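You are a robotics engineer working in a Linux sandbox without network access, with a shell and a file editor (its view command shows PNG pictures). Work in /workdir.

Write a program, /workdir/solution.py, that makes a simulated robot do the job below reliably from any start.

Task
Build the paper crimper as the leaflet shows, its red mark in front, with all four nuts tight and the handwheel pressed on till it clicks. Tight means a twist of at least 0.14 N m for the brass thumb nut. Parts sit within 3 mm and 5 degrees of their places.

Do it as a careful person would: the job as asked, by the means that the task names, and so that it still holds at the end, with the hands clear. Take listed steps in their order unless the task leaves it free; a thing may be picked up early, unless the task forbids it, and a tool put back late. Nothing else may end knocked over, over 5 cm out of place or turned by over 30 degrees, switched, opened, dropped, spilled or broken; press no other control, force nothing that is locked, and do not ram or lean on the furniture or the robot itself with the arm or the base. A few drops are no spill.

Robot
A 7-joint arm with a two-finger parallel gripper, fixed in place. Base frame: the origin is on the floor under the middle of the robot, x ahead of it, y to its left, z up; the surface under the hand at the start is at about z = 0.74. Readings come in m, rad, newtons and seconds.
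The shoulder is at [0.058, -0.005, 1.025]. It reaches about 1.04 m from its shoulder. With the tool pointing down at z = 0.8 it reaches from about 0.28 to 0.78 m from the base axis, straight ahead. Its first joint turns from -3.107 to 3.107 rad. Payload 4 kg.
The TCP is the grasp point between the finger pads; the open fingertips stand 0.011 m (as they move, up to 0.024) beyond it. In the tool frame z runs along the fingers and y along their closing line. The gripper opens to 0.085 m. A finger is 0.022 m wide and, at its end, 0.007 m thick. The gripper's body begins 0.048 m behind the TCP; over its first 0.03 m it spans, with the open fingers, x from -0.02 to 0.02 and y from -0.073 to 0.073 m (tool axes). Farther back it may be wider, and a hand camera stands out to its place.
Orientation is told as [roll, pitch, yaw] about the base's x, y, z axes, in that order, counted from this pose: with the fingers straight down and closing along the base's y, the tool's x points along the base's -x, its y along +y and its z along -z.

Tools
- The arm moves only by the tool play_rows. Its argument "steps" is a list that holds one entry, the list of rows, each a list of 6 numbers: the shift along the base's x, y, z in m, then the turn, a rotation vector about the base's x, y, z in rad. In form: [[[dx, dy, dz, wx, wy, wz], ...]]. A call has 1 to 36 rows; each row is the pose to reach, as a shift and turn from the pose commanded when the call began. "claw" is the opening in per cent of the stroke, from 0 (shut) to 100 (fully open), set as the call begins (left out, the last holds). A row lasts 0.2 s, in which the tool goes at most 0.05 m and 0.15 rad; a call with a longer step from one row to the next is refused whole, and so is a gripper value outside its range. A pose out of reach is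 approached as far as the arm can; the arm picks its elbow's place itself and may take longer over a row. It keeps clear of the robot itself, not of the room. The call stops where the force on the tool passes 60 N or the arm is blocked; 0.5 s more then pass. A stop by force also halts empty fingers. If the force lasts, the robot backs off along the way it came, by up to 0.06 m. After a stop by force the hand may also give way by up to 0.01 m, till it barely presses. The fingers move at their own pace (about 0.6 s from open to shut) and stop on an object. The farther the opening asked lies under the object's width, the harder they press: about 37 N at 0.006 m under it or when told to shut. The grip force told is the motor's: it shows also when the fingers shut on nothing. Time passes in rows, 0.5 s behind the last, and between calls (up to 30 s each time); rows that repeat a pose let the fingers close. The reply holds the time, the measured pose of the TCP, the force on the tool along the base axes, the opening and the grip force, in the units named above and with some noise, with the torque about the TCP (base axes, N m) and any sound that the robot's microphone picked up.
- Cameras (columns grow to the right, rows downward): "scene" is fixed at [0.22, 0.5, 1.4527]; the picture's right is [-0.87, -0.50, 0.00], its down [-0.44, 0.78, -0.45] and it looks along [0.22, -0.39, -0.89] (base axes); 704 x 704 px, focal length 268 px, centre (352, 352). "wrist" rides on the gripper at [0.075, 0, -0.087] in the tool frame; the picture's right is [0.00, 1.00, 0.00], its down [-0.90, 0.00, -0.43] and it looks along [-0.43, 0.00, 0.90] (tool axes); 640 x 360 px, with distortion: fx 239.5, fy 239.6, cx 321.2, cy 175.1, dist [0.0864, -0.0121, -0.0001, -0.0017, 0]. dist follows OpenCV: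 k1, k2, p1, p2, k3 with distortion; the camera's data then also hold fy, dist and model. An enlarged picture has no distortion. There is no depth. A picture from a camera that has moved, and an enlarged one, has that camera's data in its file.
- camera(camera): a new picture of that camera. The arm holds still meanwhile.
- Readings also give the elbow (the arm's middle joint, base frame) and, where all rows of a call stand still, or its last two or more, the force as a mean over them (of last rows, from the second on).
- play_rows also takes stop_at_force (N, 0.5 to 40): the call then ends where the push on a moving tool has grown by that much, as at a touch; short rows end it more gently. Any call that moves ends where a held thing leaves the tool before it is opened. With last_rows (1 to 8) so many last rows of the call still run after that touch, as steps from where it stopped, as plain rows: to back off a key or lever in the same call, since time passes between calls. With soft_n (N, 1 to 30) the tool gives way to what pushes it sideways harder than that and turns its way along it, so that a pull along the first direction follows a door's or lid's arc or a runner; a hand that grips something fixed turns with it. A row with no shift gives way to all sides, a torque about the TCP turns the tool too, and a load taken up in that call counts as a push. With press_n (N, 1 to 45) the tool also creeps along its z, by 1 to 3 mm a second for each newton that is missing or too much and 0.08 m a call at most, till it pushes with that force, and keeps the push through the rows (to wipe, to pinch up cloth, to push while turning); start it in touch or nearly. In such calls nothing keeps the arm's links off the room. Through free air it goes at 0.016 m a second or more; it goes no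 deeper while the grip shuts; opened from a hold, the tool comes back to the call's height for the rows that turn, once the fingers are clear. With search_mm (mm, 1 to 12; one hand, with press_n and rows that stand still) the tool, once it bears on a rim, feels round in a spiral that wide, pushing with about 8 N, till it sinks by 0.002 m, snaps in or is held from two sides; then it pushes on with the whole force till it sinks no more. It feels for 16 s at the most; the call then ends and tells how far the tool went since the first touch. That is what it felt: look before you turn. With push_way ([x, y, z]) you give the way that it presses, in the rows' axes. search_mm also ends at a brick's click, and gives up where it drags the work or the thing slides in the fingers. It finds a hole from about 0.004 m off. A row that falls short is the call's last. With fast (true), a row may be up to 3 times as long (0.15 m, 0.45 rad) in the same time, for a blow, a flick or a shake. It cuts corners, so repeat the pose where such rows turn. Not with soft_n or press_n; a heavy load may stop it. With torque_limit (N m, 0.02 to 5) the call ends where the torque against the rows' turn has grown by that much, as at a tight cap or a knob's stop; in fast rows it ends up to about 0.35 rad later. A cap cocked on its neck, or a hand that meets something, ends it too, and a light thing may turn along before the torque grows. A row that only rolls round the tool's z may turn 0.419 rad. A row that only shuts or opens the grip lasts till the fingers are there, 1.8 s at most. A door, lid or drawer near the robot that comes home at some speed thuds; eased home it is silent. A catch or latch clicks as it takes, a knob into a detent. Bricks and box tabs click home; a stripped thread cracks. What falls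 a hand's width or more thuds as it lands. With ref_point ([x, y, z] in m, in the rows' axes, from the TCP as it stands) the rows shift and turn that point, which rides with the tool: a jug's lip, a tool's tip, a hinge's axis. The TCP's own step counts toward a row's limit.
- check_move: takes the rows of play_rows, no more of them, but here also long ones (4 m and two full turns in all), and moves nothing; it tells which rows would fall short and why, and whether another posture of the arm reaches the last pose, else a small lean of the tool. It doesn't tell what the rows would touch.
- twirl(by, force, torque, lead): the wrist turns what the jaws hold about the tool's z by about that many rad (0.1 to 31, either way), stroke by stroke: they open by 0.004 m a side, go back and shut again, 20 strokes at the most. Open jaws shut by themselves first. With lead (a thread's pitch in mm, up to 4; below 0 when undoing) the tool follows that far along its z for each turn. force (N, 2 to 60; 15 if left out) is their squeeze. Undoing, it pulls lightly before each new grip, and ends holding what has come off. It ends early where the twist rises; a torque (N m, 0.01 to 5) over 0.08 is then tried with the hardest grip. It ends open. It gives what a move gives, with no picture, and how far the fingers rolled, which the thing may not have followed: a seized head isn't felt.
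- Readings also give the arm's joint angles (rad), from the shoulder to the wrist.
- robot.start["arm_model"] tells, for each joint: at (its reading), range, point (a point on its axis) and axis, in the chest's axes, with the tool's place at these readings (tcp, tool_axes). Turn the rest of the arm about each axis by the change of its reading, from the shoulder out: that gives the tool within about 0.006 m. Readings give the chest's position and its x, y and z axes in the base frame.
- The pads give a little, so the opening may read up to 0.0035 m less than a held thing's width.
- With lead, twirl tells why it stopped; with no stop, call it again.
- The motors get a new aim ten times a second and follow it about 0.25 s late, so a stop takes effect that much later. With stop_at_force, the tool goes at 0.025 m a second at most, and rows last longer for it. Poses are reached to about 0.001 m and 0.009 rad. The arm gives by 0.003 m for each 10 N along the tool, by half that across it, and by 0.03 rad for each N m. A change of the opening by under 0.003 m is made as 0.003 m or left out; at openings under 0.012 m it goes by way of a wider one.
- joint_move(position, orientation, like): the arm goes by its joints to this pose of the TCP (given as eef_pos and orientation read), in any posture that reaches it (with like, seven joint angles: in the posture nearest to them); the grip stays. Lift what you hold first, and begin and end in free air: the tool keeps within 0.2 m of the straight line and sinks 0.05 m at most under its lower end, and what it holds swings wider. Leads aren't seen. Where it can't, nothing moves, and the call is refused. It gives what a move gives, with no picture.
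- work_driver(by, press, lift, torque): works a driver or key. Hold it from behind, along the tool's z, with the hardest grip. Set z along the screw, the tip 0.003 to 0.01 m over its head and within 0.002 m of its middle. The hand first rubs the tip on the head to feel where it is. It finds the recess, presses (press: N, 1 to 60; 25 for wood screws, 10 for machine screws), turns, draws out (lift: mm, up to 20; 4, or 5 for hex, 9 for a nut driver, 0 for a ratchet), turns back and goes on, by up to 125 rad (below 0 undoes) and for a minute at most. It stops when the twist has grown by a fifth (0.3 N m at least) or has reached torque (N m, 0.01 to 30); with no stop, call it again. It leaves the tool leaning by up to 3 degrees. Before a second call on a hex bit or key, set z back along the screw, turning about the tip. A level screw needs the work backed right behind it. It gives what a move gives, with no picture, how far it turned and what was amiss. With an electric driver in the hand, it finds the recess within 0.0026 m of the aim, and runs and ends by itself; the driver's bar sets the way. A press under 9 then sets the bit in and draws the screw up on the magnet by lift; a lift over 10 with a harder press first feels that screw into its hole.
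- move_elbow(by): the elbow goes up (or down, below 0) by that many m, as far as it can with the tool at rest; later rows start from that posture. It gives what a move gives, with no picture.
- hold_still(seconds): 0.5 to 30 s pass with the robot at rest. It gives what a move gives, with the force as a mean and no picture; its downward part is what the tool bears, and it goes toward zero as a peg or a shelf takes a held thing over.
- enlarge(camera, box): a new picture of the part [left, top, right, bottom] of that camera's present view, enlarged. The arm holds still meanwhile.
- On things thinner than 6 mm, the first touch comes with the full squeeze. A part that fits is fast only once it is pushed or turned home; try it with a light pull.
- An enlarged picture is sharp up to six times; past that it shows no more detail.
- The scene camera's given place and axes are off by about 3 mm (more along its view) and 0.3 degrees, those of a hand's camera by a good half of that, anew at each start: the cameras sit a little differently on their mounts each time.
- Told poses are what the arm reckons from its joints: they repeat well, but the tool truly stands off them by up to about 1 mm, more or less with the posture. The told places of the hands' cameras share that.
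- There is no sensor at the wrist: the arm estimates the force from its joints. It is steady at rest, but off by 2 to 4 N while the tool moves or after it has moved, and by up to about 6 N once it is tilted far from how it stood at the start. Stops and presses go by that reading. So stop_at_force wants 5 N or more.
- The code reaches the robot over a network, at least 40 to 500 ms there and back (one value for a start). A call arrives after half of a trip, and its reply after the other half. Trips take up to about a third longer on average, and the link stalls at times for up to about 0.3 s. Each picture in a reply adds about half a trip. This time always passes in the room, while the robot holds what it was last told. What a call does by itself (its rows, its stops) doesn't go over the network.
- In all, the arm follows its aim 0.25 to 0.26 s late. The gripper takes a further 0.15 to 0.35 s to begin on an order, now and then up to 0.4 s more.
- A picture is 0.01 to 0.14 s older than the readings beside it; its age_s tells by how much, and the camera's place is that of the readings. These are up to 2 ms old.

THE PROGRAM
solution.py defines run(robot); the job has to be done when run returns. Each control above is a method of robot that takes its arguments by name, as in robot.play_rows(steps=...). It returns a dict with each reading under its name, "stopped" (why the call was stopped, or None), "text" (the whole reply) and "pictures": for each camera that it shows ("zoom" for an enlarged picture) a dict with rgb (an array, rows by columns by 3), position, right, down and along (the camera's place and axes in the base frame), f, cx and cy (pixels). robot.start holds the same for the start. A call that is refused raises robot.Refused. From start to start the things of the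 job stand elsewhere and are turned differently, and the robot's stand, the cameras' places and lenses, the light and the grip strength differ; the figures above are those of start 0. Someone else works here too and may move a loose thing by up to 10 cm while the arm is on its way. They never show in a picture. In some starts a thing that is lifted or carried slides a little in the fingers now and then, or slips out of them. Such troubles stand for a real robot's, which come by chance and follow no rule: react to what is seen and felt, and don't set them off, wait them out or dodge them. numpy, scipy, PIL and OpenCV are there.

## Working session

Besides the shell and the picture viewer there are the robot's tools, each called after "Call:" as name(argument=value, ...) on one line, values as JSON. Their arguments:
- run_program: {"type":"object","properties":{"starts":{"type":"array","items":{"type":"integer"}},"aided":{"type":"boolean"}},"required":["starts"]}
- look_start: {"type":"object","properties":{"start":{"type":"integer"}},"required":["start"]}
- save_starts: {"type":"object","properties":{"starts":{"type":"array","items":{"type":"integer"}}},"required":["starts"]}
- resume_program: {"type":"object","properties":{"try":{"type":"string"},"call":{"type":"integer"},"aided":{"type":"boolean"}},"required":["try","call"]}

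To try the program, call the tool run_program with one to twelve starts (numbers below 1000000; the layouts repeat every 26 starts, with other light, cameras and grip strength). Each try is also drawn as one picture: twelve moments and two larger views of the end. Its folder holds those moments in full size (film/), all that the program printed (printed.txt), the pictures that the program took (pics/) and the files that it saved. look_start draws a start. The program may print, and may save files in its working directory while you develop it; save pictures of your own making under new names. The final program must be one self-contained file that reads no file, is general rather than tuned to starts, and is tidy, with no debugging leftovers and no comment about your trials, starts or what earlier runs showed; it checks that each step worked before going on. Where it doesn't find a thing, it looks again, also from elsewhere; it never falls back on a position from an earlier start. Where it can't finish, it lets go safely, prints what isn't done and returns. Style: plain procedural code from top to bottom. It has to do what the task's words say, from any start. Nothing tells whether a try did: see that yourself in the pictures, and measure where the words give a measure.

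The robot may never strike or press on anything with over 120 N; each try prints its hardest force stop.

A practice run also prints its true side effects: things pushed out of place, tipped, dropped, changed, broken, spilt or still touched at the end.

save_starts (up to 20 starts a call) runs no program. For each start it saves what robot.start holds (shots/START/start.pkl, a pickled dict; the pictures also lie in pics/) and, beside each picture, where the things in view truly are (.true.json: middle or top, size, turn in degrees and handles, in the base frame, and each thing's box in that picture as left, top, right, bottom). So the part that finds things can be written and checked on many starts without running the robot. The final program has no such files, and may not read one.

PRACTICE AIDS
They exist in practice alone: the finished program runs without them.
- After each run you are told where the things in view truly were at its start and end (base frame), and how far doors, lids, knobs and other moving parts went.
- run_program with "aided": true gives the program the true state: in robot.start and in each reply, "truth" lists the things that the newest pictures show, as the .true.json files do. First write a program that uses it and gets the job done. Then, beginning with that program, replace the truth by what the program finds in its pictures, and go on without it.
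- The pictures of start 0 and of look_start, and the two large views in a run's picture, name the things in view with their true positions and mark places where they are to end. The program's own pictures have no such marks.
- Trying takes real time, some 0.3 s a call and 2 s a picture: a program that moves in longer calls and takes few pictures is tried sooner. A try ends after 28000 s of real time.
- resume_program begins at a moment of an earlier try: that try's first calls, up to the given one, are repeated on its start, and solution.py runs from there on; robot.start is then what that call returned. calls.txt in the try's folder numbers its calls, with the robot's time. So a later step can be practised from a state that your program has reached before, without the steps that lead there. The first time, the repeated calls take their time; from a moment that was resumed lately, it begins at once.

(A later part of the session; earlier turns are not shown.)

```bash
cd /workdir; cat src/c_vision.py src/d_arm.py
```

```text
# ---------------------------------------------------------------- pictures

def camera_pose(picture):
    pose = shift(1000 * np.asarray(picture["position"]))
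    axes = np.transpose([picture["right"], picture["down"], picture["along"]])
    pose[:3, :3] = Rotation.from_matrix(axes).as_matrix()
    return pose


def make_view(picture, correction=SAME, screens=()):
    """A picture without distortion; screens are solids that may hide things in it."""
    image = cv2.GaussianBlur(np.asarray(picture["rgb"], np.float32), (0, 0), 0.8)
    return dict(image=image, told=camera_pose(picture), camera=camera_pose(picture) @ correction, f=picture["f"],
                centre=np.array([picture["cx"], picture["cy"]]) - 0.5, screens=list(screens), cast=np.zeros(2))


def project(view, points):
    local = apply(inverse(view["camera"]), points)
    depth = np.maximum(local[..., 2:], 1.0)
    return view["f"] * local[..., :2] / depth + view["centre"], depth[..., 0]


def inside(view, pixels, margin=3):
    height, width = view["image"].shape[:2]
    return ((pixels >= margin) & (pixels < (width - margin, height - margin))).all(axis=-1)


def sample(image, pixels):
    return cv2.remap(image, pixels.astype(np.float32), None, cv2.INTER_LINEAR, borderMode=cv2.BORDER_REPLICATE)


def tint_of(colours):
    return np.log((colours[..., ::2] + 6) / (colours[..., 1:2] + 6))


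def likeness(colours, cast, name):
    """From 0 to 1: how near the colours are to the named tint."""
    tint, (pale, deep) = tint_of(colours) - cast, np.array(TINTS[name])
    nearest = pale + np.clip((tint - pale) @ (deep - pale) / np.sum((deep - pale) ** 2), 0, 1)[..., None] * (deep - pale)
    leeway = 0.035 + 0.14 * np.linalg.norm(nearest, axis=-1)
    return np.clip(2 - np.linalg.norm(tint - nearest, axis=-1) / leeway, 0, 1)


def colour_cast(colours, name):
    """The camera's colour cast, from colours that mostly have the named tint."""
    return np.median(tint_of(colours).reshape(-1, 2), axis=0) - np.mean(TINTS[name], axis=0)


def colour_match(view, kind, pose, screens=()):
    """The share of the thing's body that has its colour, less where its surroundings have it too."""
    body = SHAPES[kind]["solids"][0][0]
    rim = cv2.convexHull(project(view, apply(pose, body))[0].astype(np.float32))[:, 0]
    rim = np.vstack([np.linspace(a, b, 5)[1:] for a, b in zip(rim, np.roll(rim, 1, axis=0))])
    middle, depth = project(view, pose[:3, 3])
    shares = []
    for pixels in (np.vstack([middle + part * (rim - middle) for part in (0.45, 0.65, 0.85)]),
                   rim + unit(rim - middle) * 5 * view["f"] / depth):
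        points = apply(view["camera"], depth * np.c_[(pixels - view["centre"]) / view["f"], np.ones(len(pixels))])
        pixels = pixels[inside(view, pixels) & ~hidden(points, view["camera"][:3, 3], view["screens"] + list(screens), 0)]
        if len(pixels) == 0:
            return shares[0] if shares else 0.0
        shares.append(likeness(sample(view["image"], pixels[None]), view["cast"], SHAPES[kind]["tint"]).mean())
    return shares[0] * (1 if SHAPES[kind]["tint"] == "cream" else min(1, 1.3 - 1.2 * shares[1]))


def edges_in_sight(view, shape, pose, screens):
    """The edge samples that the view shows: points, pixels, directions there, and pixels per mm."""
    eye = view["camera"][:3, 3]
    points, tangents = outline(shape, apply(inverse(pose), eye))
    points, tangents = apply(pose, points), tangents @ pose[:3, :3].T
    pixels, depth = project(view, points)
    keep = inside(view, pixels) & ~hidden(points, eye, view["screens"] + list(screens), 0.7)
    along = unit(project(view, points + 0.1 * tangents)[0] - pixels)
    return points[keep], pixels[keep], along[keep], view["f"] / depth[keep]


def match_edges(view, shape, pose, reach, screens=()):
    """Pairs the edge samples in sight with the picture's edges within about `reach`.

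    Gives the samples, the directions in which they are off, by how much, and their weights.
    """
    points, pixels, along, scale = edges_in_sight(view, shape, pose, screens)
    if len(points) < 4:
        return np.zeros((0, 3)), np.zeros((0, 3)), np.zeros(0), np.zeros(0)
    across = along[:, ::-1] * (-1, 1)
    spread = max(1.5, reach * np.median(scale))
    flutes = np.linalg.norm(apply(inverse(pose), points)[:, :2], axis=1) - shape.get("core", np.inf)
    leeway = (scale * np.maximum(flutes, 0))[:, None]
    offsets = np.arange(-np.ceil(2 * spread + leeway.max()) - 2, np.ceil(2 * spread + leeway.max()) + 3)
    profile = np.mean([sample(view["image"], (pixels + slide * along)[:, None] + offsets[:, None] * across[:, None])
                       for slide in (-2, 0, 2)], axis=0)
    slope = np.linalg.norm(profile[:, 2:] - profile[:, :-2], axis=2)
    left, middle, right = slope[:, :-2], slope[:, 1:-1], slope[:, 2:]
    contrast = (middle / (np.linalg.norm(profile[:, 2:-2], axis=2) + 40)) ** 2
    strength = np.where((middle > left) & (middle >= right), contrast / (contrast + 0.05 ** 2), 0)
    where = offsets[2:-2] + np.clip(0.5 * (left - right) / np.minimum(left - 2 * middle + right, -1e-6), -1, 1)
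    where -= np.clip(where, -leeway, leeway)
    best = np.arange(len(points)), np.argmax(strength * np.exp(-0.5 * (where / spread) ** 2), axis=1)
    gap, strength = where[best], strength[best]
    ways = np.c_[across, -(across * (pixels - view["centre"])).sum(1) / view["f"]] @ view["camera"][:3, :3].T
    return points, ways, gap / scale, strength / (1 + (gap / (0.6 * spread)) ** 2) ** 2


def edge_noise(view, pose, reach):
    return 0.8 * max(reach, 1.5 * project(view, pose[:3, 3])[1] / view["f"])


REACHES = (4, 3, 2, 1.5, 1, 0.7, 0.5, 0.35, 0.35)


def fit(views, shape, guess, slack, axes=SAME, screens=(), start=None, reaches=REACHES):
    """The pose near the guess at which the shape's edges match best, and how well (0 to 1).

    slack tells how far off the guess may be, along and about the three axes.
    """
    basis = np.kron(np.eye(2), axes[:3, :3])
    prior = basis @ np.diag(np.r_[slack[:3], np.radians(slack[3:])] ** -2.0) @ basis.T
    pose = guess if start is None else start
    for reach in reaches:
        matrix, pull, weights = prior.copy(), prior @ step_between(pose, guess), []
        for view in views:
            points, ways, gaps, weight = match_edges(view, shape, pose, reach, screens)
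            rows = np.c_[ways, np.cross(points - pose[:3, 3], ways)]
            trust = weight / edge_noise(view, pose, reach) ** 2
            matrix += rows.T @ (rows * trust[:, None])
            pull += rows.T @ (trust * gaps)
            weights.append(weight)
        pose = nudged(pose, np.linalg.solve(matrix, pull))
    weights = np.concatenate(weights)
    return pose, float(weights.sum() / max(len(weights), 30))


def evidence(view, kind, pose, screens=()):
    """From 0 to 1: how surely the view shows the thing there, by its colour and its edges every way."""
    _, ways, _, weight = match_edges(view, SHAPES[kind], pose, 0.5, screens)
    ways = unit(ways @ view["camera"][:3, :2])
    shares = (ways @ spokes(Z, 16)[:8, :2].T) ** 4
    weakest = (weight @ shares / (shares.sum(axis=0) + 1)).min()
    return np.sqrt(weakest * weight.sum() / max(len(weight), 30) * min(1, colour_match(view, kind, pose, screens) / 0.7) ** 2)


def doubled(directions):
    """Directions as doubled-angle vectors, weighted so that rare ones count as much as common ones."""
    angle = 2 * np.arctan2(directions[:, 1], directions[:, 0])
    vectors = np.c_[np.cos(angle), np.sin(angle)]
    weights = 1 / (np.exp(3 * (vectors @ vectors.T - 1)).mean(axis=1) + 0.1)
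    return vectors * weights[:, None] / weights.sum()


def likely_poses(view, shape, guess, slack, span, axes=SAME, screens=(), turns=40, most=4):
    """The guess turned within the slack and shifted across the view, in the ways that match best."""
    depth = project(view, guess[:3, 3])[1]
    scale = min(1, 1.4 * depth / view["f"])
    field = np.dstack(edge_field(cv2.resize(view["image"], None, fx=scale, fy=scale, interpolation=cv2.INTER_AREA)))
    steps = np.arange(-span, span + 0.1, max(1, span / 20))
    offsets = np.array(list(itertools.product(steps, steps)))
    spins = np.random.default_rng(0).uniform(-2, 2, (turns, 3)) * np.radians(slack[3:]) @ axes[:3, :3].T
    found = []
    for spin in np.vstack([np.zeros(3), spins]):
        pose = nudged(guess, np.r_[0, 0, 0, spin])
        _, pixels, along, _ = edges_in_sight(view, shape, pose, screens)
        if len(pixels) > 10:
            shifted = scale * (pixels[:, None] + 0.5 + offsets * view["f"] / depth) - 0.5
            score = np.einsum("ijk,ik->j", sample(field, shifted), doubled(along))
            found.append((score.max(), shift(view["camera"][:3, :2] @ offsets[score.argmax()]) @ pose))
    return [pose for _, pose in sorted(found, key=lambda pair: -pair[0])[:most]]


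def top_view(view, plane, extent, pitch):
    """The picture laid on a level plane, within the extent: the image, and its first pixel's pose."""
    height, width = view["image"].shape[:2]
    camera = inverse(plane) @ view["camera"]
    rays = np.c_[([(0, 0), (width, 0), (0, height), (width, height)] - view["centre"]) / view["f"], np.ones(4)]
    rays = rays @ camera[:3, :3].T
    reached = camera[:2, 3] + rays[:, :2] * camera[2, 3] / np.maximum(-rays[:, 2:], 0.01)
    low, high = np.clip([reached.min(axis=0), reached.max(axis=0)], -np.asarray(extent), extent)
    x, y = np.meshgrid(np.arange(low[0], high[0] + pitch, pitch), np.arange(low[1], high[1] + pitch, pitch))
    pixels = project(view, apply(plane, np.dstack([x, y, 0 * x])))[0]
    return sample(view["image"], pixels), inside(view, pixels), plane @ shift(*low, 0)


def edge_field(image, blur=1.0, faint=0.035):
    """Edge directions as doubled-angle vectors, of length near 1 on any clear edge."""
    smooth = cv2.GaussianBlur(image, (0, 0), blur)
    dx, dy = (cv2.Sobel(smooth, -1, *order) / 4 for order in ((1, 0), (0, 1)))
    xx, xy, yy = (dx * dx).sum(2), (dx * dy).sum(2), (dy * dy).sum(2)
    floor = (faint * (np.linalg.norm(smooth, axis=2) + 40)) ** 2
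    return (yy - xx) / (xx + yy + floor), -2 * xy / (xx + yy + floor)


def sightings(view, kind, rest, period, ground, extent, pitch=1.0, most=6):
    """Scores and poses at which the top outline and the colour of a thing on the ground show best."""
    shape, lying = SHAPES[kind], resting(kind, rest, 0)
    points, tangents = outline(shape, apply(inverse(lying), 1e5 * Z))
    points, tangents = apply(lying, points), tangents @ lying[:3, :3].T
    level = np.percentile(points[:, 2], 60 if kind != "base" else 10)
    points, tangents = (values[np.abs(points[:, 2] - level) < (16 if "round" in shape else 4)] for values in (points, tangents))
    image, valid, origin = top_view(view, ground @ shift(level * Z), extent, pitch)
    colour = likeness(image, view["cast"], shape["tint"]) * valid
    if colour.sum() * pitch ** 2 < 60:
        return []
    layers = [(layer * valid).astype(np.float32) for layer in (*edge_field(image), colour)]
    size = int(np.linalg.norm(points[:, :2], axis=1).max() / pitch) + 2
    angles = np.linspace(0, period, int(np.ceil(period / min(15, 140 / size))), endpoint=False)
    best, best_angle = np.zeros(valid.shape, np.float32), np.zeros(valid.shape)
    for angle in angles:
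        x, y = np.round(apply(turn(Z, angle), points)[:, :2] / pitch + size).astype(int).T
        double = doubled(apply(turn(Z, angle), tangents))
        kernels = np.zeros((3, 2 * size + 1, 2 * size + 1), np.float32)
        np.add.at(kernels[0], (y, x), double[:, 0])
        np.add.at(kernels[1], (y, x), double[:, 1])
        body = apply(turn(Z, angle) @ lying, shape["solids"][0][0])[:, :2] / pitch + size
        cv2.fillConvexPoly(kernels[2], cv2.convexHull(np.round(body).astype(np.int32)), 1)
        kernels[2] /= kernels[2].sum()
        cosine, sine, coloured = (cv2.filter2D(layer, -1, kernel, borderType=cv2.BORDER_CONSTANT)
                                  for layer, kernel in zip(layers, kernels))
        score = (cosine + sine + 0.1) * coloured
        best_angle[score > best] = angle
        best = np.maximum(best, score)
    peaks = np.argwhere((best == maximum_filter(best, max(9, size // 2))) & (best > 0.2))
    found = [(best[row, column], origin @ shift(pitch * column, pitch * row, -level) @ turn(Z, best_angle[row, column]) @ lying)
             for row, column in peaks]
    return sorted(found, key=lambda pair: -pair[0])[:most]


# ---------------------------------------------------------------- the arm
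# The dict "cell" holds the robot, its latest readings and all that is known about the things.

UPPER_ARM, FOREARM, WRIST_TO_TCP, REACH, STROKE = 420.8, 314.4, 309.5, 728, 85
DOWN = turn(Y, 180)

# A finger is given from the middle of its pad's front edge, the rest of the hand from the TCP.
FINGER = [box((-11, 0, -37.5), (11, 6.6, 0)), prism(7.5, [(6, -3), (13, -6), (32, -46), (6, -46)]),
          box((-19.5, 1, -80), (19.5, 32, -43))]
PALM = [box((-20, -64, -95), (20, 64, -54)), rod(46, -310, -78), box((40, -22, -115), (100, 22, -72)),
        box((30, -48, -180), (85, 48, -148)), box((-68, -20, -150), (-30, 20, -98))]
FINGER_SKIN = np.vstack([skin(solid, spacing) for solid, spacing in zip(FINGER, (3, 3, 6))])
PALM_SKIN = np.vstack([skin(solid, spacing) for solid, spacing in zip(PALM, (6, 14, 6, 10, 8))])


class Trouble(Exception):
    """A step has not gone as planned."""


def fingertip(width):
    """How far the fingertips stand beyond the TCP at an opening."""
    return np.sqrt(57.5 ** 2 - (width / 2 - 5.5) ** 2) - 33


def finger_poses(width):
    return [turn(Z, angle) @ shift(0, width / 2, fingertip(width)) for angle in (0, 180)]


@functools.lru_cache
def hand_points(width):
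    """Points on the fingers, on the links that join them to the palm, and on the rest of the hand."""
    joints = (width / 2 + 7.5, fingertip(width) - 45), (13, -78)
    link = skin(prism(19.5, [(y + dy, z + dz) for y, z in joints for dy, dz in 7 * spokes(Z, 8)[:, :2]]), 5)
    return np.vstack([apply(pose, FINGER_SKIN) for pose in finger_poses(width)] + [link, link * (1, -1, 1), PALM_SKIN])


def take_in(cell, reply):
    tool = shift(1000 * np.asarray(reply["eef_pos"]))
    tool[:3, :3] = Rotation.from_euler("xyz", reply["orientation"]).as_matrix()
    cell.update(tool=tool @ DOWN, width=1000 * reply["gripper_width"], force=np.asarray(reply["ft_force"]),
                last_joint=np.degrees(reply["joint angles"][-1]))
    cell["heard"] += [row for row in reply.get("text", "").splitlines() if row.startswith("heard")]
    return reply


def command(cell, name, **arguments):
    """Has the robot move; tells why it stopped short, if it did."""
    try:
        return take_in(cell, getattr(cell["robot"], name)(**arguments))["stopped"]
    except cell["robot"].Refused as refusal:
        raise Trouble(f"a move was refused: {refusal}")


def wrist_from_shoulder(cell, tool):
    return apply(tool, -WRIST_TO_TCP * Z) - cell["shoulder"]


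def stance(cell, tool, winding=0):
    """Splits the tool's orientation into a heading and a lean (a rotation vector, rad).

    Also gives how far the wrist is wound from the middle of its range, where the camera is on the
    side away from the robot; of all such angles the one nearest to the winding given.
    """
    spin = Rotation.from_matrix((tool @ DOWN)[:3, :3] @ np.diag([-1, -1, 1]))
    azimuth = heading(wrist_from_shoulder(cell, tool))
    winding += wrap(2 * heading(spin.as_quat()[[3, 2]]) - azimuth - winding)
    return azimuth + winding, (Rotation.from_euler("z", -azimuth - winding, degrees=True) * spin).as_rotvec(), winding


def tool_at(position, facing, lean=(0, 0, 0)):
    """The tool pointing down but for the lean, with its camera on the side that it faces."""
    return shift(position) @ turn(Z, facing) @ turn(np.degrees(lean), 1) @ OVERTURNED


def strain(cell, tool):
    """How awkward a pose is for the arm: about 0 if it is easy, infinite if it is out of reach."""
    out = wrist_from_shoulder(cell, tool)
    span = np.linalg.norm(out)
    if not 260 < span <= REACH:
        return np.inf
    rise = np.arcsin(out[2] / span) - np.arccos((span ** 2 + FOREARM ** 2 - UPPER_ARM ** 2) / (2 * span * FOREARM))
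    forearm = (np.cos(rise) * unit(out * (1, 1, 0)) + np.sin(rise) * Z) @ tool[:3, :3]
    bend, winding = angle_between(forearm, Z), max(abs(heading(forearm)), abs(stance(cell, tool)[2]))
    if not 15 < bend < 114 or winding > 165:
        return np.inf
    return (winding / 110) ** 4 + (max(0, span - 700) / 18) ** 2 + (max(0, 35 - bend) / 12) ** 2


def within_reach(cell, tool, pivot=None):
    """The tool leaned outward about the pivot (its fingertips, if none is given) as far as it must."""
    out = wrist_from_shoulder(cell, tool)
    pivot = apply(tool, 20 * Z) if pivot is None else pivot
    leaned, angle = tool, 0
    while np.linalg.norm(wrist_from_shoulder(cell, leaned)) > REACH and angle < 25:
        angle += max(0.1, (np.linalg.norm(wrist_from_shoulder(cell, leaned)) - REACH) / 7)
        leaned = shift(pivot) @ turn(unit(np.cross(out, Z)), angle) @ shift(-pivot) @ tool
    return leaned


def leg(cell, start, end, pace=45.0):
    """Poses, one for each row, from start to end, turning the way that the wrist has room for."""
    first = np.r_[start[:3, 3], np.hstack(stance(cell, start, cell["last_joint"])[:2])]
    last = np.r_[end[:3, 3], np.hstack(stance(cell, end)[:2])]
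    if abs(wrap(last[3] - first[3])) < 12:
        last[3] = first[3] + wrap(last[3] - first[3])
    change = last - first
    swing = np.hypot(np.radians(change[3]), np.linalg.norm(change[4:]))
    count = int(max(np.linalg.norm(change[:3]) / pace, swing / 0.135)) + 1
    return [tool_at(at[:3], at[3], at[4:]) for at in np.linspace(first, last, count + 1)[1:]]


def play(cell, poses, opening=None, **options):
    """Takes the tool through the poses; tells why it stopped short, if it did."""
    if opening is not None:
        options["claw"] = float(np.clip(100 * opening / STROKE, 0, 100))
    start = cell["tool"]
    for first in range(0, len(poses), 36):
        rows = [(step_between(start, pose) / (1000, 1000, 1000, 1, 1, 1)).tolist() for pose in poses[first:first + 36]]
        stopped = command(cell, "play_rows", steps=[rows], **options)
        if stopped:
            return stopped
        start = poses[first:first + 36][-1]
    return None


def check_arrival(cell, goal, stopped):
    off = step_between(cell["tool"], goal)
    if np.linalg.norm(off[:3]) > 4 or np.linalg.norm(off[3:]) > 0.05:
        raise Trouble(f"the hand did not get there ({stopped or 'out of reach'})")


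def move(cell, goal, pace=45.0, opening=None, **options):
    check_arrival(cell, goal, play(cell, leg(cell, cell["tool"], goal, pace), opening, **options))


def feel_to(cell, goal, pace, force, pivot=None):
    """Goes to the goal unless the hand meets that force; tells whether it went all the way."""
    poses = [within_reach(cell, pose, pivot) for pose in leg(cell, cell["tool"], goal, pace)]
    return not play(cell, poses, stop_at_force=force)


def set_opening(cell, opening):
    play(cell, [cell["tool"]], opening)


def raised(cell, tool):
    """The tool lifted, if need be, till it and its load clear everything on the mat."""
    points = np.vstack([apply(pose, FINGER[0][0]) for pose in finger_poses(0) + finger_poses(STROKE)] + [corners_of(PALM)])
    if cell["held"]:
        points = np.vstack([points, corners_of(solids_of(cell["held"]["kind"], cell["held"]["grip"]))])
    return shift(max(0, cell["base"][2, 3] + STUD_TOP + 14 - apply(tool, points)[:, 2].min()) * Z) @ tool


def travel(cell, goal, opening=None):
    """Goes up, across and, feeling its way, down to the goal."""
    start = cell["tool"]
    poses = [start]
    above = [within_reach(cell, raised(cell, pose)) for pose in (start, goal)]
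    across = [within_reach(cell, raised(cell, pose)) for pose in leg(cell, *above, 40)]
    for pose in [above[0], above[0]] + across + [above[1]]:
        gap = step_between(poses[-1], pose)
        count = int(np.linalg.norm(gap[:3]) / 48) + 1
        poses += [nudged(poses[-1], gap * (i + 1) / count) for i in range(count)]
    check_arrival(cell, above[1], play(cell, poses[1:], opening))
    if above[1][2, 3] > goal[2, 3] + 1:
        check_arrival(cell, goal, not feel_to(cell, goal, 5, 15) and "something is in the way")
```

```bash
cd /workdir; cat src/e_look.py src/f_plan.py
```

```text
# ---------------------------------------------------------------- looking

ABOVE_FINGERS = [138, 0, 502, 205]
SURE = 0.45
STATIONS = [[(0, 135), (260, 135), (260, -60), (0, -60), (-260, -60), (-260, 135)],
            [(-380, 220), (-380, 30), (-130, 40), (130, 40), (380, 30), (330, 220)]]
PAD_CORNERS = [((11, 0, -5), (11, 0, -37.5)), ((11, 6.6, -5), (11, 6.6, -37.5)), ((-11, 0, -5), (-11, 0, -37.5)),
               ((11, 0, -37.5), (11, 6.6, -37.5)), ((11, 0, -37.5), (-11, 0, -37.5)), ((6, 0, 0), (-6, 0, 0))]
PAD = dict(edges=np.vstack([line(a, b, X, -Y, spacing=1.5) for a, b in PAD_CORNERS]), solids=[])


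def crimper(cell, base=None):
    """The base and the parts that are on it so far."""
    base = cell["base"] if base is None else base
    return [dict(kind="base", pose=base)] + [dict(kind=step["kind"], pose=base @ step["pose"]) for step in cell["built"]]


def solids_in(things):
    return [solid for thing in things for solid in solids_of(thing["kind"], thing["pose"])]


def wrist_view(cell, frame):
    picture = cell["robot"].enlarge(camera="wrist", box=frame)["pictures"]["zoom"]
    cell["tool"] = camera_pose(picture) @ inverse(cell["mount"])
    fingers = [solid for pose in finger_poses(cell["width"]) for solid in placed(FINGER, cell["tool"] @ pose)]
    return dict(make_view(picture, cell["correction"], fingers), cast=cell["cast"], tool=cell["tool"])


def view_of(cell, points, margin):
    """An enlarged wrist picture of the points and a margin round them."""
    pixels, depth = project(dict(cell["lens"], camera=cell["tool"] @ cell["mount"]), points)
    margin = margin * cell["lens"]["f"] / np.median(depth)
    low, high = np.clip([pixels.min(axis=0) - margin, pixels.max(axis=0) + margin], 0, (640, 320))
    size = np.array([16, 9]) * np.clip(((high - low) / (16, 9)).max(), 6.7, 36)
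    corner = np.clip((low + high - size) / 2, 0, (640, 360) - size)
    return wrist_view(cell, [int(v) for v in np.r_[corner, corner + size]])


def viewpoint(cell, target, distance, facing, ray=(0, -0.29, 1)):
    """A pose from which the wrist camera sees the target along its ray, as steeply as it can."""
    aim = cell["mount"] @ shift(distance * unit(np.array(ray)))
    for lean in (10, 20, 30, 40):
        tool = tool_at((0, 0, 0), facing, -np.radians(lean) * Y)
        tool = shift(target - (tool @ aim)[:3, 3]) @ tool
        if strain(cell, tool) < 8:
            break
    return within_reach(cell, tool)


def best_sighting(view, kind, ground, extent, pitch, slack, reaches):
    found = [(SAME, 0)]
    for _, guess in sightings(view, kind, SAME, 180, ground, extent, pitch, 3):
        pose, match = fit([view], SHAPES[kind], guess, slack, reaches=reaches)
        found.append((pose, match * colour_match(view, kind, pose)))
    return max(found, key=lambda pair: pair[1])


def find_mat(cell, picture):
    """Finds the mat and the base roughly in the scene picture; tells whether both showed."""
    view = make_view(picture)
    view["cast"] = colour_cast(view["image"], "cream")
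    reaches = (12, 8, 6, 4, 3, 2, 2)
    mat, match = best_sighting(view, "mat", shift(TABLE_HEIGHT * Z), (1200, 1200), 8, (20, 20, 2, 0.2, 0.2, 5), reaches)
    if match < 0.2:
        return False
    cell["mat"] = mat @ turn(Z, 0 if mat[:2, 1] @ mat[:2, 3] > 0 else 180) @ shift(MAT[2] / 2 * Z)
    cell["base"], match = best_sighting(view, "base", cell["mat"], MAT[:2] / 2 + 80, 3, (8, 8, 2, 0.2, 0.2, 5), reaches[2:])
    cell["leaflet"] = find_leaflet(view, cell["mat"])
    return match > 0.2


def find_leaflet(view, mat):
    """The place behind the mat at which the leaflet's outline shows best."""
    field = cv2.GaussianBlur(np.dstack(edge_field(view["image"], 0.5, 0.02)), (0, 0), 1.0)
    edges = SHAPES["leaflet"]["edges"]
    spots = np.array(list(itertools.product(range(-160, 200, 6), range(172, 330, 5), [-MAT[2]])))
    found = []
    for angle in range(-16, 17, 2):
        points = apply(mat, apply(turn(Z, angle), edges[:, :3]) + spots[:, None])
        pixels = project(view, points)[0]
        along = project(view, points + edges[:, 3:6] @ (mat @ turn(Z, angle))[:3, :3].T)[0] - pixels
        double = 2 * np.arctan2(along[..., 1], along[..., 0])
        score = (sample(field, pixels) * np.dstack([np.cos(double), np.sin(double)])).sum(2).mean(1)
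        found.append((score.max(), mat @ shift(spots[score.argmax()]) @ turn(Z, angle)))
    return max(found, key=lambda pair: pair[0])[1]


def solve_mount(cell, base_views, finger_view):
    """Corrects the wrist camera's place and the base's pose together; tells how well the base matches."""
    base, correction = cell["base"], SAME
    prior = np.diag(np.r_[20, 20, 10, np.radians([0.1, 0.1, 10]), 1.5, 1.5, 3, np.radians([0.3, 0.3, 0.3])] ** -2.0)
    level = shift(base[:3, 3]) @ turn(Z, heading(base[:, 0]))
    for reach in (6, 6, 4) + REACHES + REACHES[-2:]:
        matrix, pull, weights = prior.copy(), prior @ np.r_[step_between(base, level), step_between(correction, SAME)], []
        sights = [(view, SHAPES["base"], base, 1) for view in base_views]
        sights += [(finger_view, PAD, finger_view["tool"] @ pose, 0) for pose in finger_poses(cell["width"])]
        for view, shape, pose, is_base in sights:
            view.update(camera=view["told"] @ correction, screens=view["screens"] if is_base else [])
            near = reach if is_base else reach / 2
            points, ways, gaps, weight = match_edges(view, shape, pose, near)
            told = view["told"][:3, :3]
            rows = np.c_[is_base * ways, is_base * np.cross(points - base[:3, 3], ways),
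                         -ways @ told, -np.cross(points - view["camera"][:3, 3], ways) @ told]
            trust = weight / edge_noise(view, pose, max(near, 1)) ** 2
            matrix += rows.T @ (rows * trust[:, None])
            pull += rows.T @ (trust * gaps)
            weights.append(weight)
        step = np.linalg.solve(matrix, pull)
        base, correction = nudged(base, step[:6]), nudged(correction, step[6:])
    cell.update(base=shift(base[:3, 3]) @ turn(Z, heading(base[:, 0])), correction=correction)
    return np.concatenate(weights[:len(base_views)]).mean()


def with_mark_in_front(views, base):
    """The base's pose, turned round if the red mark shows on its other side."""
    mark = np.array([[(x, -70, 0) for x in range(-25, 26, 5)]])

    def redness(pose):
        return np.mean([tint_of(sample(view["image"], project(view, apply(pose, mark))[0]))[..., 0] for view in views])

    return max((base, base @ turn(Z, 180)), key=redness)


def calibrate(cell, views, finger_view):
    slack = (8, 8, 5, 0.1, 0.1, 2)
    guesses = likely_poses(views[1], SHAPES["base"], cell["base"], slack, 30, turns=12)
    rough, _ = max((fit(views, SHAPES["base"], guess, slack, reaches=(6, 4, 3, 2, 1.5, 1.5)) for guess in guesses),
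                   key=lambda pair: pair[1])
    cell["base"] = with_mark_in_front(views, rough)
    match = solve_mount(cell, views, finger_view)
    rise = cell["base"][2, 3] - PLATE[2] - cell["mat"][2, 3]
    cell["mat"] = shift(rise * Z) @ shift(cell["mat"][:3, 3]) @ turn(Z, heading(cell["mat"][:, 0]))
    cell["leaflet"] = shift(rise * Z) @ cell["leaflet"]
    spots = np.array([[(x, y, 0) for x in range(-340, 341, 20) for y in range(-140, 141, 20)]])
    spots = apply(cell["mat"], spots[:, distances(apply(cell["mat"], spots[0]), solids_of("base", cell["base"])) > 20])
    colours = [sample(view["image"], pixels)[inside(view, pixels)] for view in views for pixels in [project(view, spots)[0]]]
    cell["cast"] = colour_cast(np.vstack(colours), "mat")
    return match > 0.45


def floor_under(cell, points):
    """The height of the plate, the mat or the table, whichever lies under each point."""
    height = np.full(np.shape(points)[:-1], cell["mat"][2, 3] - MAT[2])
    for frame, size in ((cell["mat"], MAT), (cell["base"], PLATE)):
        height = np.where((np.abs(apply(inverse(frame), points)[..., :2]) < size[:2] / 2).all(axis=-1), frame[2, 3], height)
    return height


def levelled(kind, pose):
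    """The pose tipped into the nearest way in which the thing can lie on a level surface."""
    up = pose[2, :3]
    ups = [sign * axis for axis in (X, Y, Z) for sign in (-1, 1)]
    if "round" in SHAPES[kind]:
        ups = [Z, -Z, unit(up * (1, 1, 0))]
    nearest = pose[:3, :3] @ max(ups, key=lambda axis: axis @ up)
    return nudged(pose, np.r_[0, 0, 0, unit(np.cross(nearest, Z)) * np.radians(angle_between(nearest, Z))])


def unspun(kind, pose):
    """A round thing that lies is spun about its axis till its x points down."""
    if "round" in SHAPES[kind] and abs(pose[2, 2]) < 0.9:
        return pose @ turn(Z, heading(-pose[2, :2]))
    return pose


def along_sight(view, pose, rise):
    """The pose shifted along the line of sight till it is that much higher."""
    ray = pose[:3, 3] - view["camera"][:3, 3]
    return shift(ray * rise / ray[2]) @ pose


def locate(cell, view, kind, guess, screens):
    """The thing as it shows at about the guess; lying level, unless a tilt matches clearly better."""
    shape = SHAPES[kind]
    free, _ = fit([view], shape, guess, (4, 4, 3, 10, 10, 8), screens=screens, reaches=REACHES[2:])
    level = resting(kind, levelled(kind, free), floor_under(cell, free[:3, 3]) + shape.get("perch", 0))
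    level = along_sight(view, shift((free - level)[2, 3] * Z) @ level, (level - free)[2, 3])
    level, _ = fit([view], shape, level, (3, 3, 0.03, 0.01, 0.01, 5), screens=screens, reaches=REACHES[2:])
    corners = corners_of(solids_of(kind, free))
    floor = floor_under(cell, corners)
    free = along_sight(view, free, max(0, np.median(floor) - corners[:, 2].min()) if np.ptp(floor) == 0 else 0)
    things = [dict(kind=kind, pose=unspun(kind, pose), score=evidence(view, kind, pose, screens)) for pose in (level, free)]
    return things[0] if things[0]["score"] > things[1]["score"] - (0.03 if np.ptp(floor) else 0.12) else things[1]


def overlap(a, b):
    """Whether two things seen would take up the same room."""
    if np.linalg.norm(a["pose"][:3, 3] - b["pose"][:3, 3]) > 230:
        return False
    for one, other in ((a, b), (b, a)):
        core = 0.7 * SHAPES[one["kind"]]["edges"][::3, :3] * np.array([[[0.0]], [[0.5]], [[1.0]]])
        if distances(apply(one["pose"], core.reshape(-1, 3)), solids_of(other["kind"], other["pose"])).min() < 0:
            return True
    return False


def identify(cell, view, kind, guess, span, screens, enough):
    """The thing as it shows within the span round the guess, with the evidence for it as its score."""
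    shape = SHAPES[kind]
    best = locate(cell, view, kind, guess, screens)
    if best["score"] < enough or "ends differ" in shape:
        slack, axes = ((0, 0, 0, 0, 0, 6), SAME) if "round" in shape else ((0, 0, 0, 20, 8, 4), guess)
        for pose, handicap in [(guess, 0), (guess @ OVERTURNED, 0.03)][:1 + ("ends differ" in shape)]:
            for start in likely_poses(view, shape, pose, slack, span, axes, screens, 12 if "round" in shape else 50):
                thing = locate(cell, view, kind, start, screens)
                best = thing if thing["score"] - handicap > best["score"] else best
    return best


def things_in(cell, views, wanted):
    """The loose things that the views show best, at most the wanted number of each kind."""
    taken, things = crimper(cell), []
    screens = solids_in(taken)
    for kind, count in wanted.items():
        found = []
        for rest, period in SHAPES[kind]["rests"]:
            guesses = [(score, guess, view) for view in views for score, guess in
                       sightings(view, kind, rest, period, cell["mat"], MAT[:2] / 2 + 170, SHAPES[kind]["pitch"])]
            for _, guess, view in sorted(guesses, key=lambda entry: -entry[0])[:4 * count + 4]:
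                guess = along_sight(view, guess, floor_under(cell, guess[:3, 3]) - cell["mat"][2, 3])
                sure = [thing for thing in found if thing["score"] > SURE]
                if any(overlap(dict(kind=kind, pose=guess), other) for other in taken + things + sure):
                    continue
                if len(sure) < count and colour_match(view, kind, guess, screens) > 0.3:
                    thing = identify(cell, view, kind, guess, 20 if "roller" in kind else 10, screens, 0.65)
                    pixels = project(view, apply(thing["pose"], SHAPES[kind]["edges"][:, :3]))[0]
                    thing["score"] *= inside(view, pixels).mean()
                    rivals = [other for other in found if overlap(thing, other)]
                    if (thing["score"] > max([0.3] + [rival["score"] for rival in rivals])
                            and not any(overlap(thing, other) for other in taken + things)):
                        found = [other for other in found if not overlap(thing, other)] + [thing]
            if sum(thing["score"] > SURE for thing in found) >= count:
                break
        things += sorted(found, key=lambda thing: -thing["score"])[:count]
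    return things


def get_bearings(cell):
    """Finds the mat, the leaflet and the base, and the wrist camera's true place on the hand."""
    for sweep in (0, -60, 110):
        if sweep:
            move(cell, turn(Z, sweep) @ cell["tool"])
        if not find_mat(cell, cell["robot"].camera(camera="scene")["pictures"]["scene"]):
            continue
        middle, side, views = cell["base"][:3, 3], np.copysign(1, cell["last_joint"]), []
        for angle, distance in ((80, 285), (0, 250), (-80, 285)):
            travel(cell, viewpoint(cell, middle, distance, heading(middle) + side * angle), STROKE)
            views.append(wrist_view(cell, ABOVE_FINGERS))
        travel(cell, viewpoint(cell, middle, 270, heading(middle), (0, 0.2, 1)), 40)
        pads = np.vstack([apply(cell["tool"] @ pose, FINGER[0][0]) for pose in finger_poses(cell["width"])])
        if calibrate(cell, views, view_of(cell, pads, 4)):
            return
    raise Trouble("the base was not found")


def find_base(cell):
    """Finds the base afresh, wherever nearby it may have been pushed."""
    for distance in (360, 300, 300):
        before, views, found = cell["base"], [], []
        for angle in (-50, 50):
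            travel(cell, viewpoint(cell, before[:3, 3], distance, heading(before[:, 3]) + angle))
            views.append(wrist_view(cell, ABOVE_FINGERS))
            if cell["held"]:
                views[-1]["screens"] += solids_of(cell["held"]["kind"], cell["tool"] @ cell["held"]["grip"])
        guesses = [pose for view in views for _, pose in sightings(view, "base", SAME, 180, cell["mat"], MAT[:2] / 2 + 120, 2.5, 3)]
        for guess in [before] + guesses:
            guess = guess @ turn(Z, 0 if guess[:, 0] @ before[:, 0] > 0 else 180)
            for slack, reaches in (((8, 8, 0.1, 0.01, 0.01, 3), (8, 6, 4, 3)), ((2, 2, 0.1, 0.01, 0.01, 1), REACHES[2:-2])):
                guess, match = fit(views, SHAPES["base"], guess, slack, screens=solids_in(crimper(cell, guess)[1:]), reaches=reaches)
            found.append((match, guess))
        match, cell["base"] = max(found, key=lambda pair: pair[0])
        for view in views: show(view, "refind", [("base", cell["base"])], solids_in(crimper(cell)[1:]), f"{match:.2f} {[round(m, 2) for m, _ in found]} change {step_between(before, cell['base'])}")  # DEV
        if match > 0.35 and np.linalg.norm((cell["base"] - before)[:3, 3]) < 15:
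            return
    raise Trouble("the base was not found again")


def holders_of(thing):
    """The cradles of a roller or the chocks of the wheel, as they stand at the start."""
    if "roller" in thing["kind"]:
        boxes = [box((0, -13, z - 6), (17, 13, z + 6)) for z in (-73, 73)]
    elif thing["kind"] == "handwheel":
        boxes = [box((13, y - 5, -9), (25, y + 5, 9)) for y in (-25, 25)]
    else:
        boxes = []
    return placed(boxes, thing["pose"])


def survey(cell):
    """Looks all over the mat and round it, and from further off too while a part is missing."""
    wanted = {kind: count - sum(step["kind"] == kind for step in cell["built"]) for kind, count in KIT.items()}
    wanted = {kind: count for kind, count in wanted.items() if count}
    views = []
    for stations in STATIONS:
        for x, y in stations:
            travel(cell, viewpoint(cell, apply(cell["mat"], (x, y, 0)), 350, heading(cell["mat"][:, 1])), STROKE)
            views.append(wrist_view(cell, ABOVE_FINGERS))
        mat, match = fit(views, SHAPES["mat"], cell["mat"] @ shift(-MAT[2] / 2 * Z), (6, 6, 0.01, 0.001, 0.001, 1),
                         reaches=(10, 8, 6, 4, 3, 2, 1.5, 1))
        if match > 0.3:
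            cell["mat"] = mat @ shift(MAT[2] / 2 * Z)
        cell["loose"] = things_in(cell, views, wanted)
        if sum(thing["score"] > 0.35 for thing in cell["loose"]) == sum(wanted.values()):
            break
    if cell["holders"] is None:
        cell["holders"] = [solid for thing in cell["loose"] for solid in holders_of(thing)]


# ---------------------------------------------------------------- the leaflet's steps
# entry: how far before its place a part first meets the crimper. way: how it goes on from there.
# catch: over what distance it may then catch. thread: how much of the way it has to be screwed.
# anchor: the part that it goes onto, if not the base.

def step_for(name, kind, pose, entry, **more):
    return dict(dict(name=name, kind=kind, pose=pose, entry=entry, way=-Z, catch=5, thread=0, anchor=None), **more)


SIDES = {"left": -1, "right": 1}
ENDS = {"front": -1, "rear": 1}
FRONT_TABLE = step_for("front feed table", "feed table", shift(0, -44, 20.5), PIN_TOP)
GOLD_ROLLER = step_for("gold roller", "gold roller", shift(0, 0, 58.5) @ ON_END, 21)
STEPS = [
    *(step_for(f"lower {side} block", "bearing block", shift(75 * x, 0, 16) @ turn(Z, 90), 86, catch=18)
      for side, x in SIDES.items()),
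    step_for("silver roller", "silver roller", shift(0, 0, 26.5) @ ON_END, 21),
    FRONT_TABLE,
    step_for("rear feed table", "feed table", shift(0, 44, 20.5), PIN_TOP),
    *(step_for(f"upper {side} block", "bearing block", shift(75 * x, 0, 48) @ turn(Z, 90), 54, catch=18)
      for side, x in SIDES.items()),
    GOLD_ROLLER,
    *(step_for(f"{side} cap", "bearing cap", shift(75 * x, 0, 68) @ turn(Z, 90), 22, catch=18)
      for side, x in SIDES.items()),
    *(step_for(f"{end} {side} nut", "thumb nut", shift(75 * x, 24 * y, 77.5), 14, thread=6)
      for side, x in SIDES.items() for end, y in ENDS.items()),
    step_for("handwheel", "handwheel", shift(105, 0, 58.5) @ ON_END, 14, way=-X, anchor=GOLD_ROLLER),
    *(step_for(f"{side} peg", "guide peg", shift(42 * x, -44, 48), 12, anchor=FRONT_TABLE) for side, x in SIDES.items()),
]


# ---------------------------------------------------------------- choosing a grasp
# A hold: the turns about the part's z from closing along its y, the width, half the size of what
# the pads touch, the points aimed at, how far the fingertips go past them, and a cost.

STEEPEST = 62
ALL_ROUND = range(0, 360, 15)
MIDDLE = [(0, 0, 0)]
HOLDS = {
    "bearing block": [((0, 180), 16, (35, 16), MIDDLE, (0, -5), 0),
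                      ((90, 270), 70, (8, 16), [(0, 0, 0), (0, 0, 8)], (5, 2, -1), 1.5)],
    "bearing cap": [((90, 270), 70, (8, 4), MIDDLE, (2.5, 1), 0),
                    ((0, 180), 16, (35, 4), [(0, 0, 0), (-27, 0, 0), (27, 0, 0)], (2.5, 1), 1.5)],
    "feed table": [((0, 180), 40, (58, 20.5), MIDDLE, (-6, -11, -13.5), 0)],
    "silver roller": [(ALL_ROUND, 31, (0, 66), MIDDLE, (8, 5), 0)],
    "gold roller": [(ALL_ROUND, 31, (0, 66), MIDDLE, (8, 5), 0)],
    "thumb nut": [(ALL_ROUND, 22, (0, 5.5), MIDDLE, (2.5, 0), 0)],
    "handwheel": [(ALL_ROUND, 50, (0, 7), MIDDLE, (8, 5, 2), 0)],
    "guide peg": [(ALL_ROUND, 14, (0, 7), [(0, 0, 0), (0, 0, 3)], (4.5, 2, 0), 0)],
}


@functools.lru_cache
def grasps(kind):
    """Every way to hold a part: the tool's pose in the part's frame, the width, and a cost."""
    found = []
    for angles, width, (x, z), aims, pasts, cost in HOLDS[kind]:
        face = np.array(list(itertools.product(np.linspace(-x, x, 15), [0], np.linspace(-z, z, 15))))
        spins = [turn(Z, angle) for angle in angles]
        for aim, past, lean in itertools.product(aims, pasts, range(0, 360, 5)):
            tool = shift(aim) @ turn(Y, lean) @ OVERTURNED @ shift((past - fingertip(width)) * Z)
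            touched = apply(inverse(tool), face)
            bite = min(16, fingertip(width) - touched[np.abs(touched[:, 0]) < 10, 2].min())
            if bite > 3.5:
                found += [dict(grasp=spin @ tool, width=width, cost=cost + 12 / bite) for spin in spins]
    return found


def alike_poses(kind, pose):
    """The poses in which the part would look the same."""
    spins = [turn(Z, angle) for angle in (ALL_ROUND if "round" in SHAPES[kind] else (0, 180))]
    flips = [SAME] if kind == "bearing block" or "ends differ" in SHAPES[kind] else [SAME, OVERTURNED]
    return [pose @ flip @ spin for flip in flips for spin in spins]


def obstacles(cell, but=None):
    leaflet = [(corners, planes - (0, 0, 0, 10)) for corners, planes in solids_of("leaflet", cell["leaflet"])]
    return solids_in(crimper(cell) + [thing for thing in cell["loose"] if thing is not but]) + cell["holders"] + leaflet


def reach_cost(cell, tool, most_lean):
    reached = within_reach(cell, tool)
    lean = angle_between(reached[:3, 2], tool[:3, 2])
    return strain(cell, reached) + 1.5 * lean if lean <= most_lean else np.inf


def room_cost(cell, tool, width, gaps, solids, least):
    """How cramped the hand is at the pose, with the best of the gaps beside the part; and that gap."""
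    tool = within_reach(cell, tool)
    shut = apply(tool, hand_points(width))
    options = [(np.inf, None)]
    for gap in gaps:
        points = np.vstack([shut, apply(tool, hand_points(min(STROKE, width + gap)))])
        low = points[points[:, 2] < cell["base"][2, 3] + 2]
        if (low[:, 2] - floor_under(cell, low) < 1).any():
            continue
        points = np.vstack([points, points[points[:, 2] < cell["base"][2, 3] + STUD_TOP] + 12 * Z])
        room = distances(points, solids, 10.0).min()
        if room > least:
            options.append((6 / (room + 1 - least) + 6 / gap, gap))
        if room == 10:
            break
    return min(options, key=lambda option: option[0])


def near(solids, point):
    return [solid for solid in solids if distances(point[None], [solid], 250.0)[0] < 250]


def tilt_cost(tools):
    tilt = np.degrees(np.arccos(np.clip(-tools[..., 2, 2], -1, 1)))
    return np.where(tilt <= STEEPEST, (tilt / 22) ** 2 + tilt / 30, np.inf)


def best_goal(cell, option, goals, solids, known):
    """Of the goals the one to which a part so held is best brought: the cost, the goal, the gap to let go."""
    best = np.inf, None, None
    tools = np.array(goals) @ option["grasp"]
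    for goal, tool, cost in zip(goals, tools, tilt_cost(tools)):
        if cost < best[0]:
            facts = known.setdefault((tool.round(2) + 0.0).tobytes(), {})
            if "reach" not in facts:
                facts["reach"] = reach_cost(cell, tool, 3)
            if cost + facts["reach"] + 2 < best[0]:
                if "room" not in facts:
                    facts["room"], facts["gap"] = room_cost(cell, tool, option["width"], (8, 4), solids, 0.2)
                best = min(best, (cost + facts["reach"] + facts["room"], goal, facts["gap"]), key=lambda entry: entry[0])
    return best


def plan_for(cell, thing, goals, limit=40):
    """A good way to take the thing to one of the goals, or None if all cost more than the limit."""
    solids = obstacles(cell, thing)
    here, there = near(solids, thing["pose"][:3, 3]), near(solids, goals[0][:3, 3])
    options = grasps(thing["kind"])
    tools = np.array([option["grasp"] for option in options])
    least_after = np.min([tilt_cost(goal @ tools) for goal in goals], axis=0)
    least_before = tilt_cost(thing["pose"] @ tools) + [option["cost"] for option in options]
    best, known = None, {}
    for i in np.argsort(least_before + least_after):
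        if least_before[i] + least_after[i] + 3 >= limit:
            break
        before = least_before[i] + reach_cost(cell, thing["pose"] @ tools[i], 12)
        if before + least_after[i] + 2.5 < limit:
            after, goal, release = best_goal(cell, options[i], goals, there, known)
            if before + after + 1.2 < limit:
                cost, gap = room_cost(cell, thing["pose"] @ tools[i], options[i]["width"], (14, 7), here, 1.0)
                if before + after + cost < limit:
                    limit = before + after + cost
                    best = dict(options[i], thing=thing, cost=limit, goal=goal, gap=gap, release=release)
    return best


def free_spot(cell, kind, rest, but=None):
    """Poses, turned every way, for a part set down in that rest where the mat is clear and handy."""
    spots = apply(cell["mat"], list(itertools.product(range(-290, 291, 10), range(-90, 91, 10), [6])))
    room = distances(spots, obstacles(cell, but), 120.0)
    spot = spots[np.argmax(room - 0.2 * np.abs(np.linalg.norm(spots[:, :2], axis=1) - 520))]
    return [resting(kind, shift(spot) @ turn(Z, angle) @ rest, cell["mat"][2, 3]) for angle in range(0, 360, 30)]


def choose_plan(cell, step, thing):
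    """How to get the thing to the step's place: at once, or by first setting it down nearby."""
    kind = step["kind"]
    direct = plan_for(cell, thing, alike_poses(kind, cell["base"] @ step["pose"]))
    if direct and direct["cost"] < 24:
        return dict(direct, direct=True)
    flips = alike_poses(kind, SAME)[::len(ALL_ROUND) if "round" in SHAPES[kind] else 1]
    for rest, _ in SHAPES[kind]["rests"][kind == "guide peg":2]:
        goals = [goal @ flip for goal in free_spot(cell, kind, rest, thing) for flip in flips]
        plan = plan_for(cell, thing, goals, direct["cost"] - 10 if direct else 40)
        if plan or direct:
            return dict(plan or direct, direct=not plan)
    return None
```

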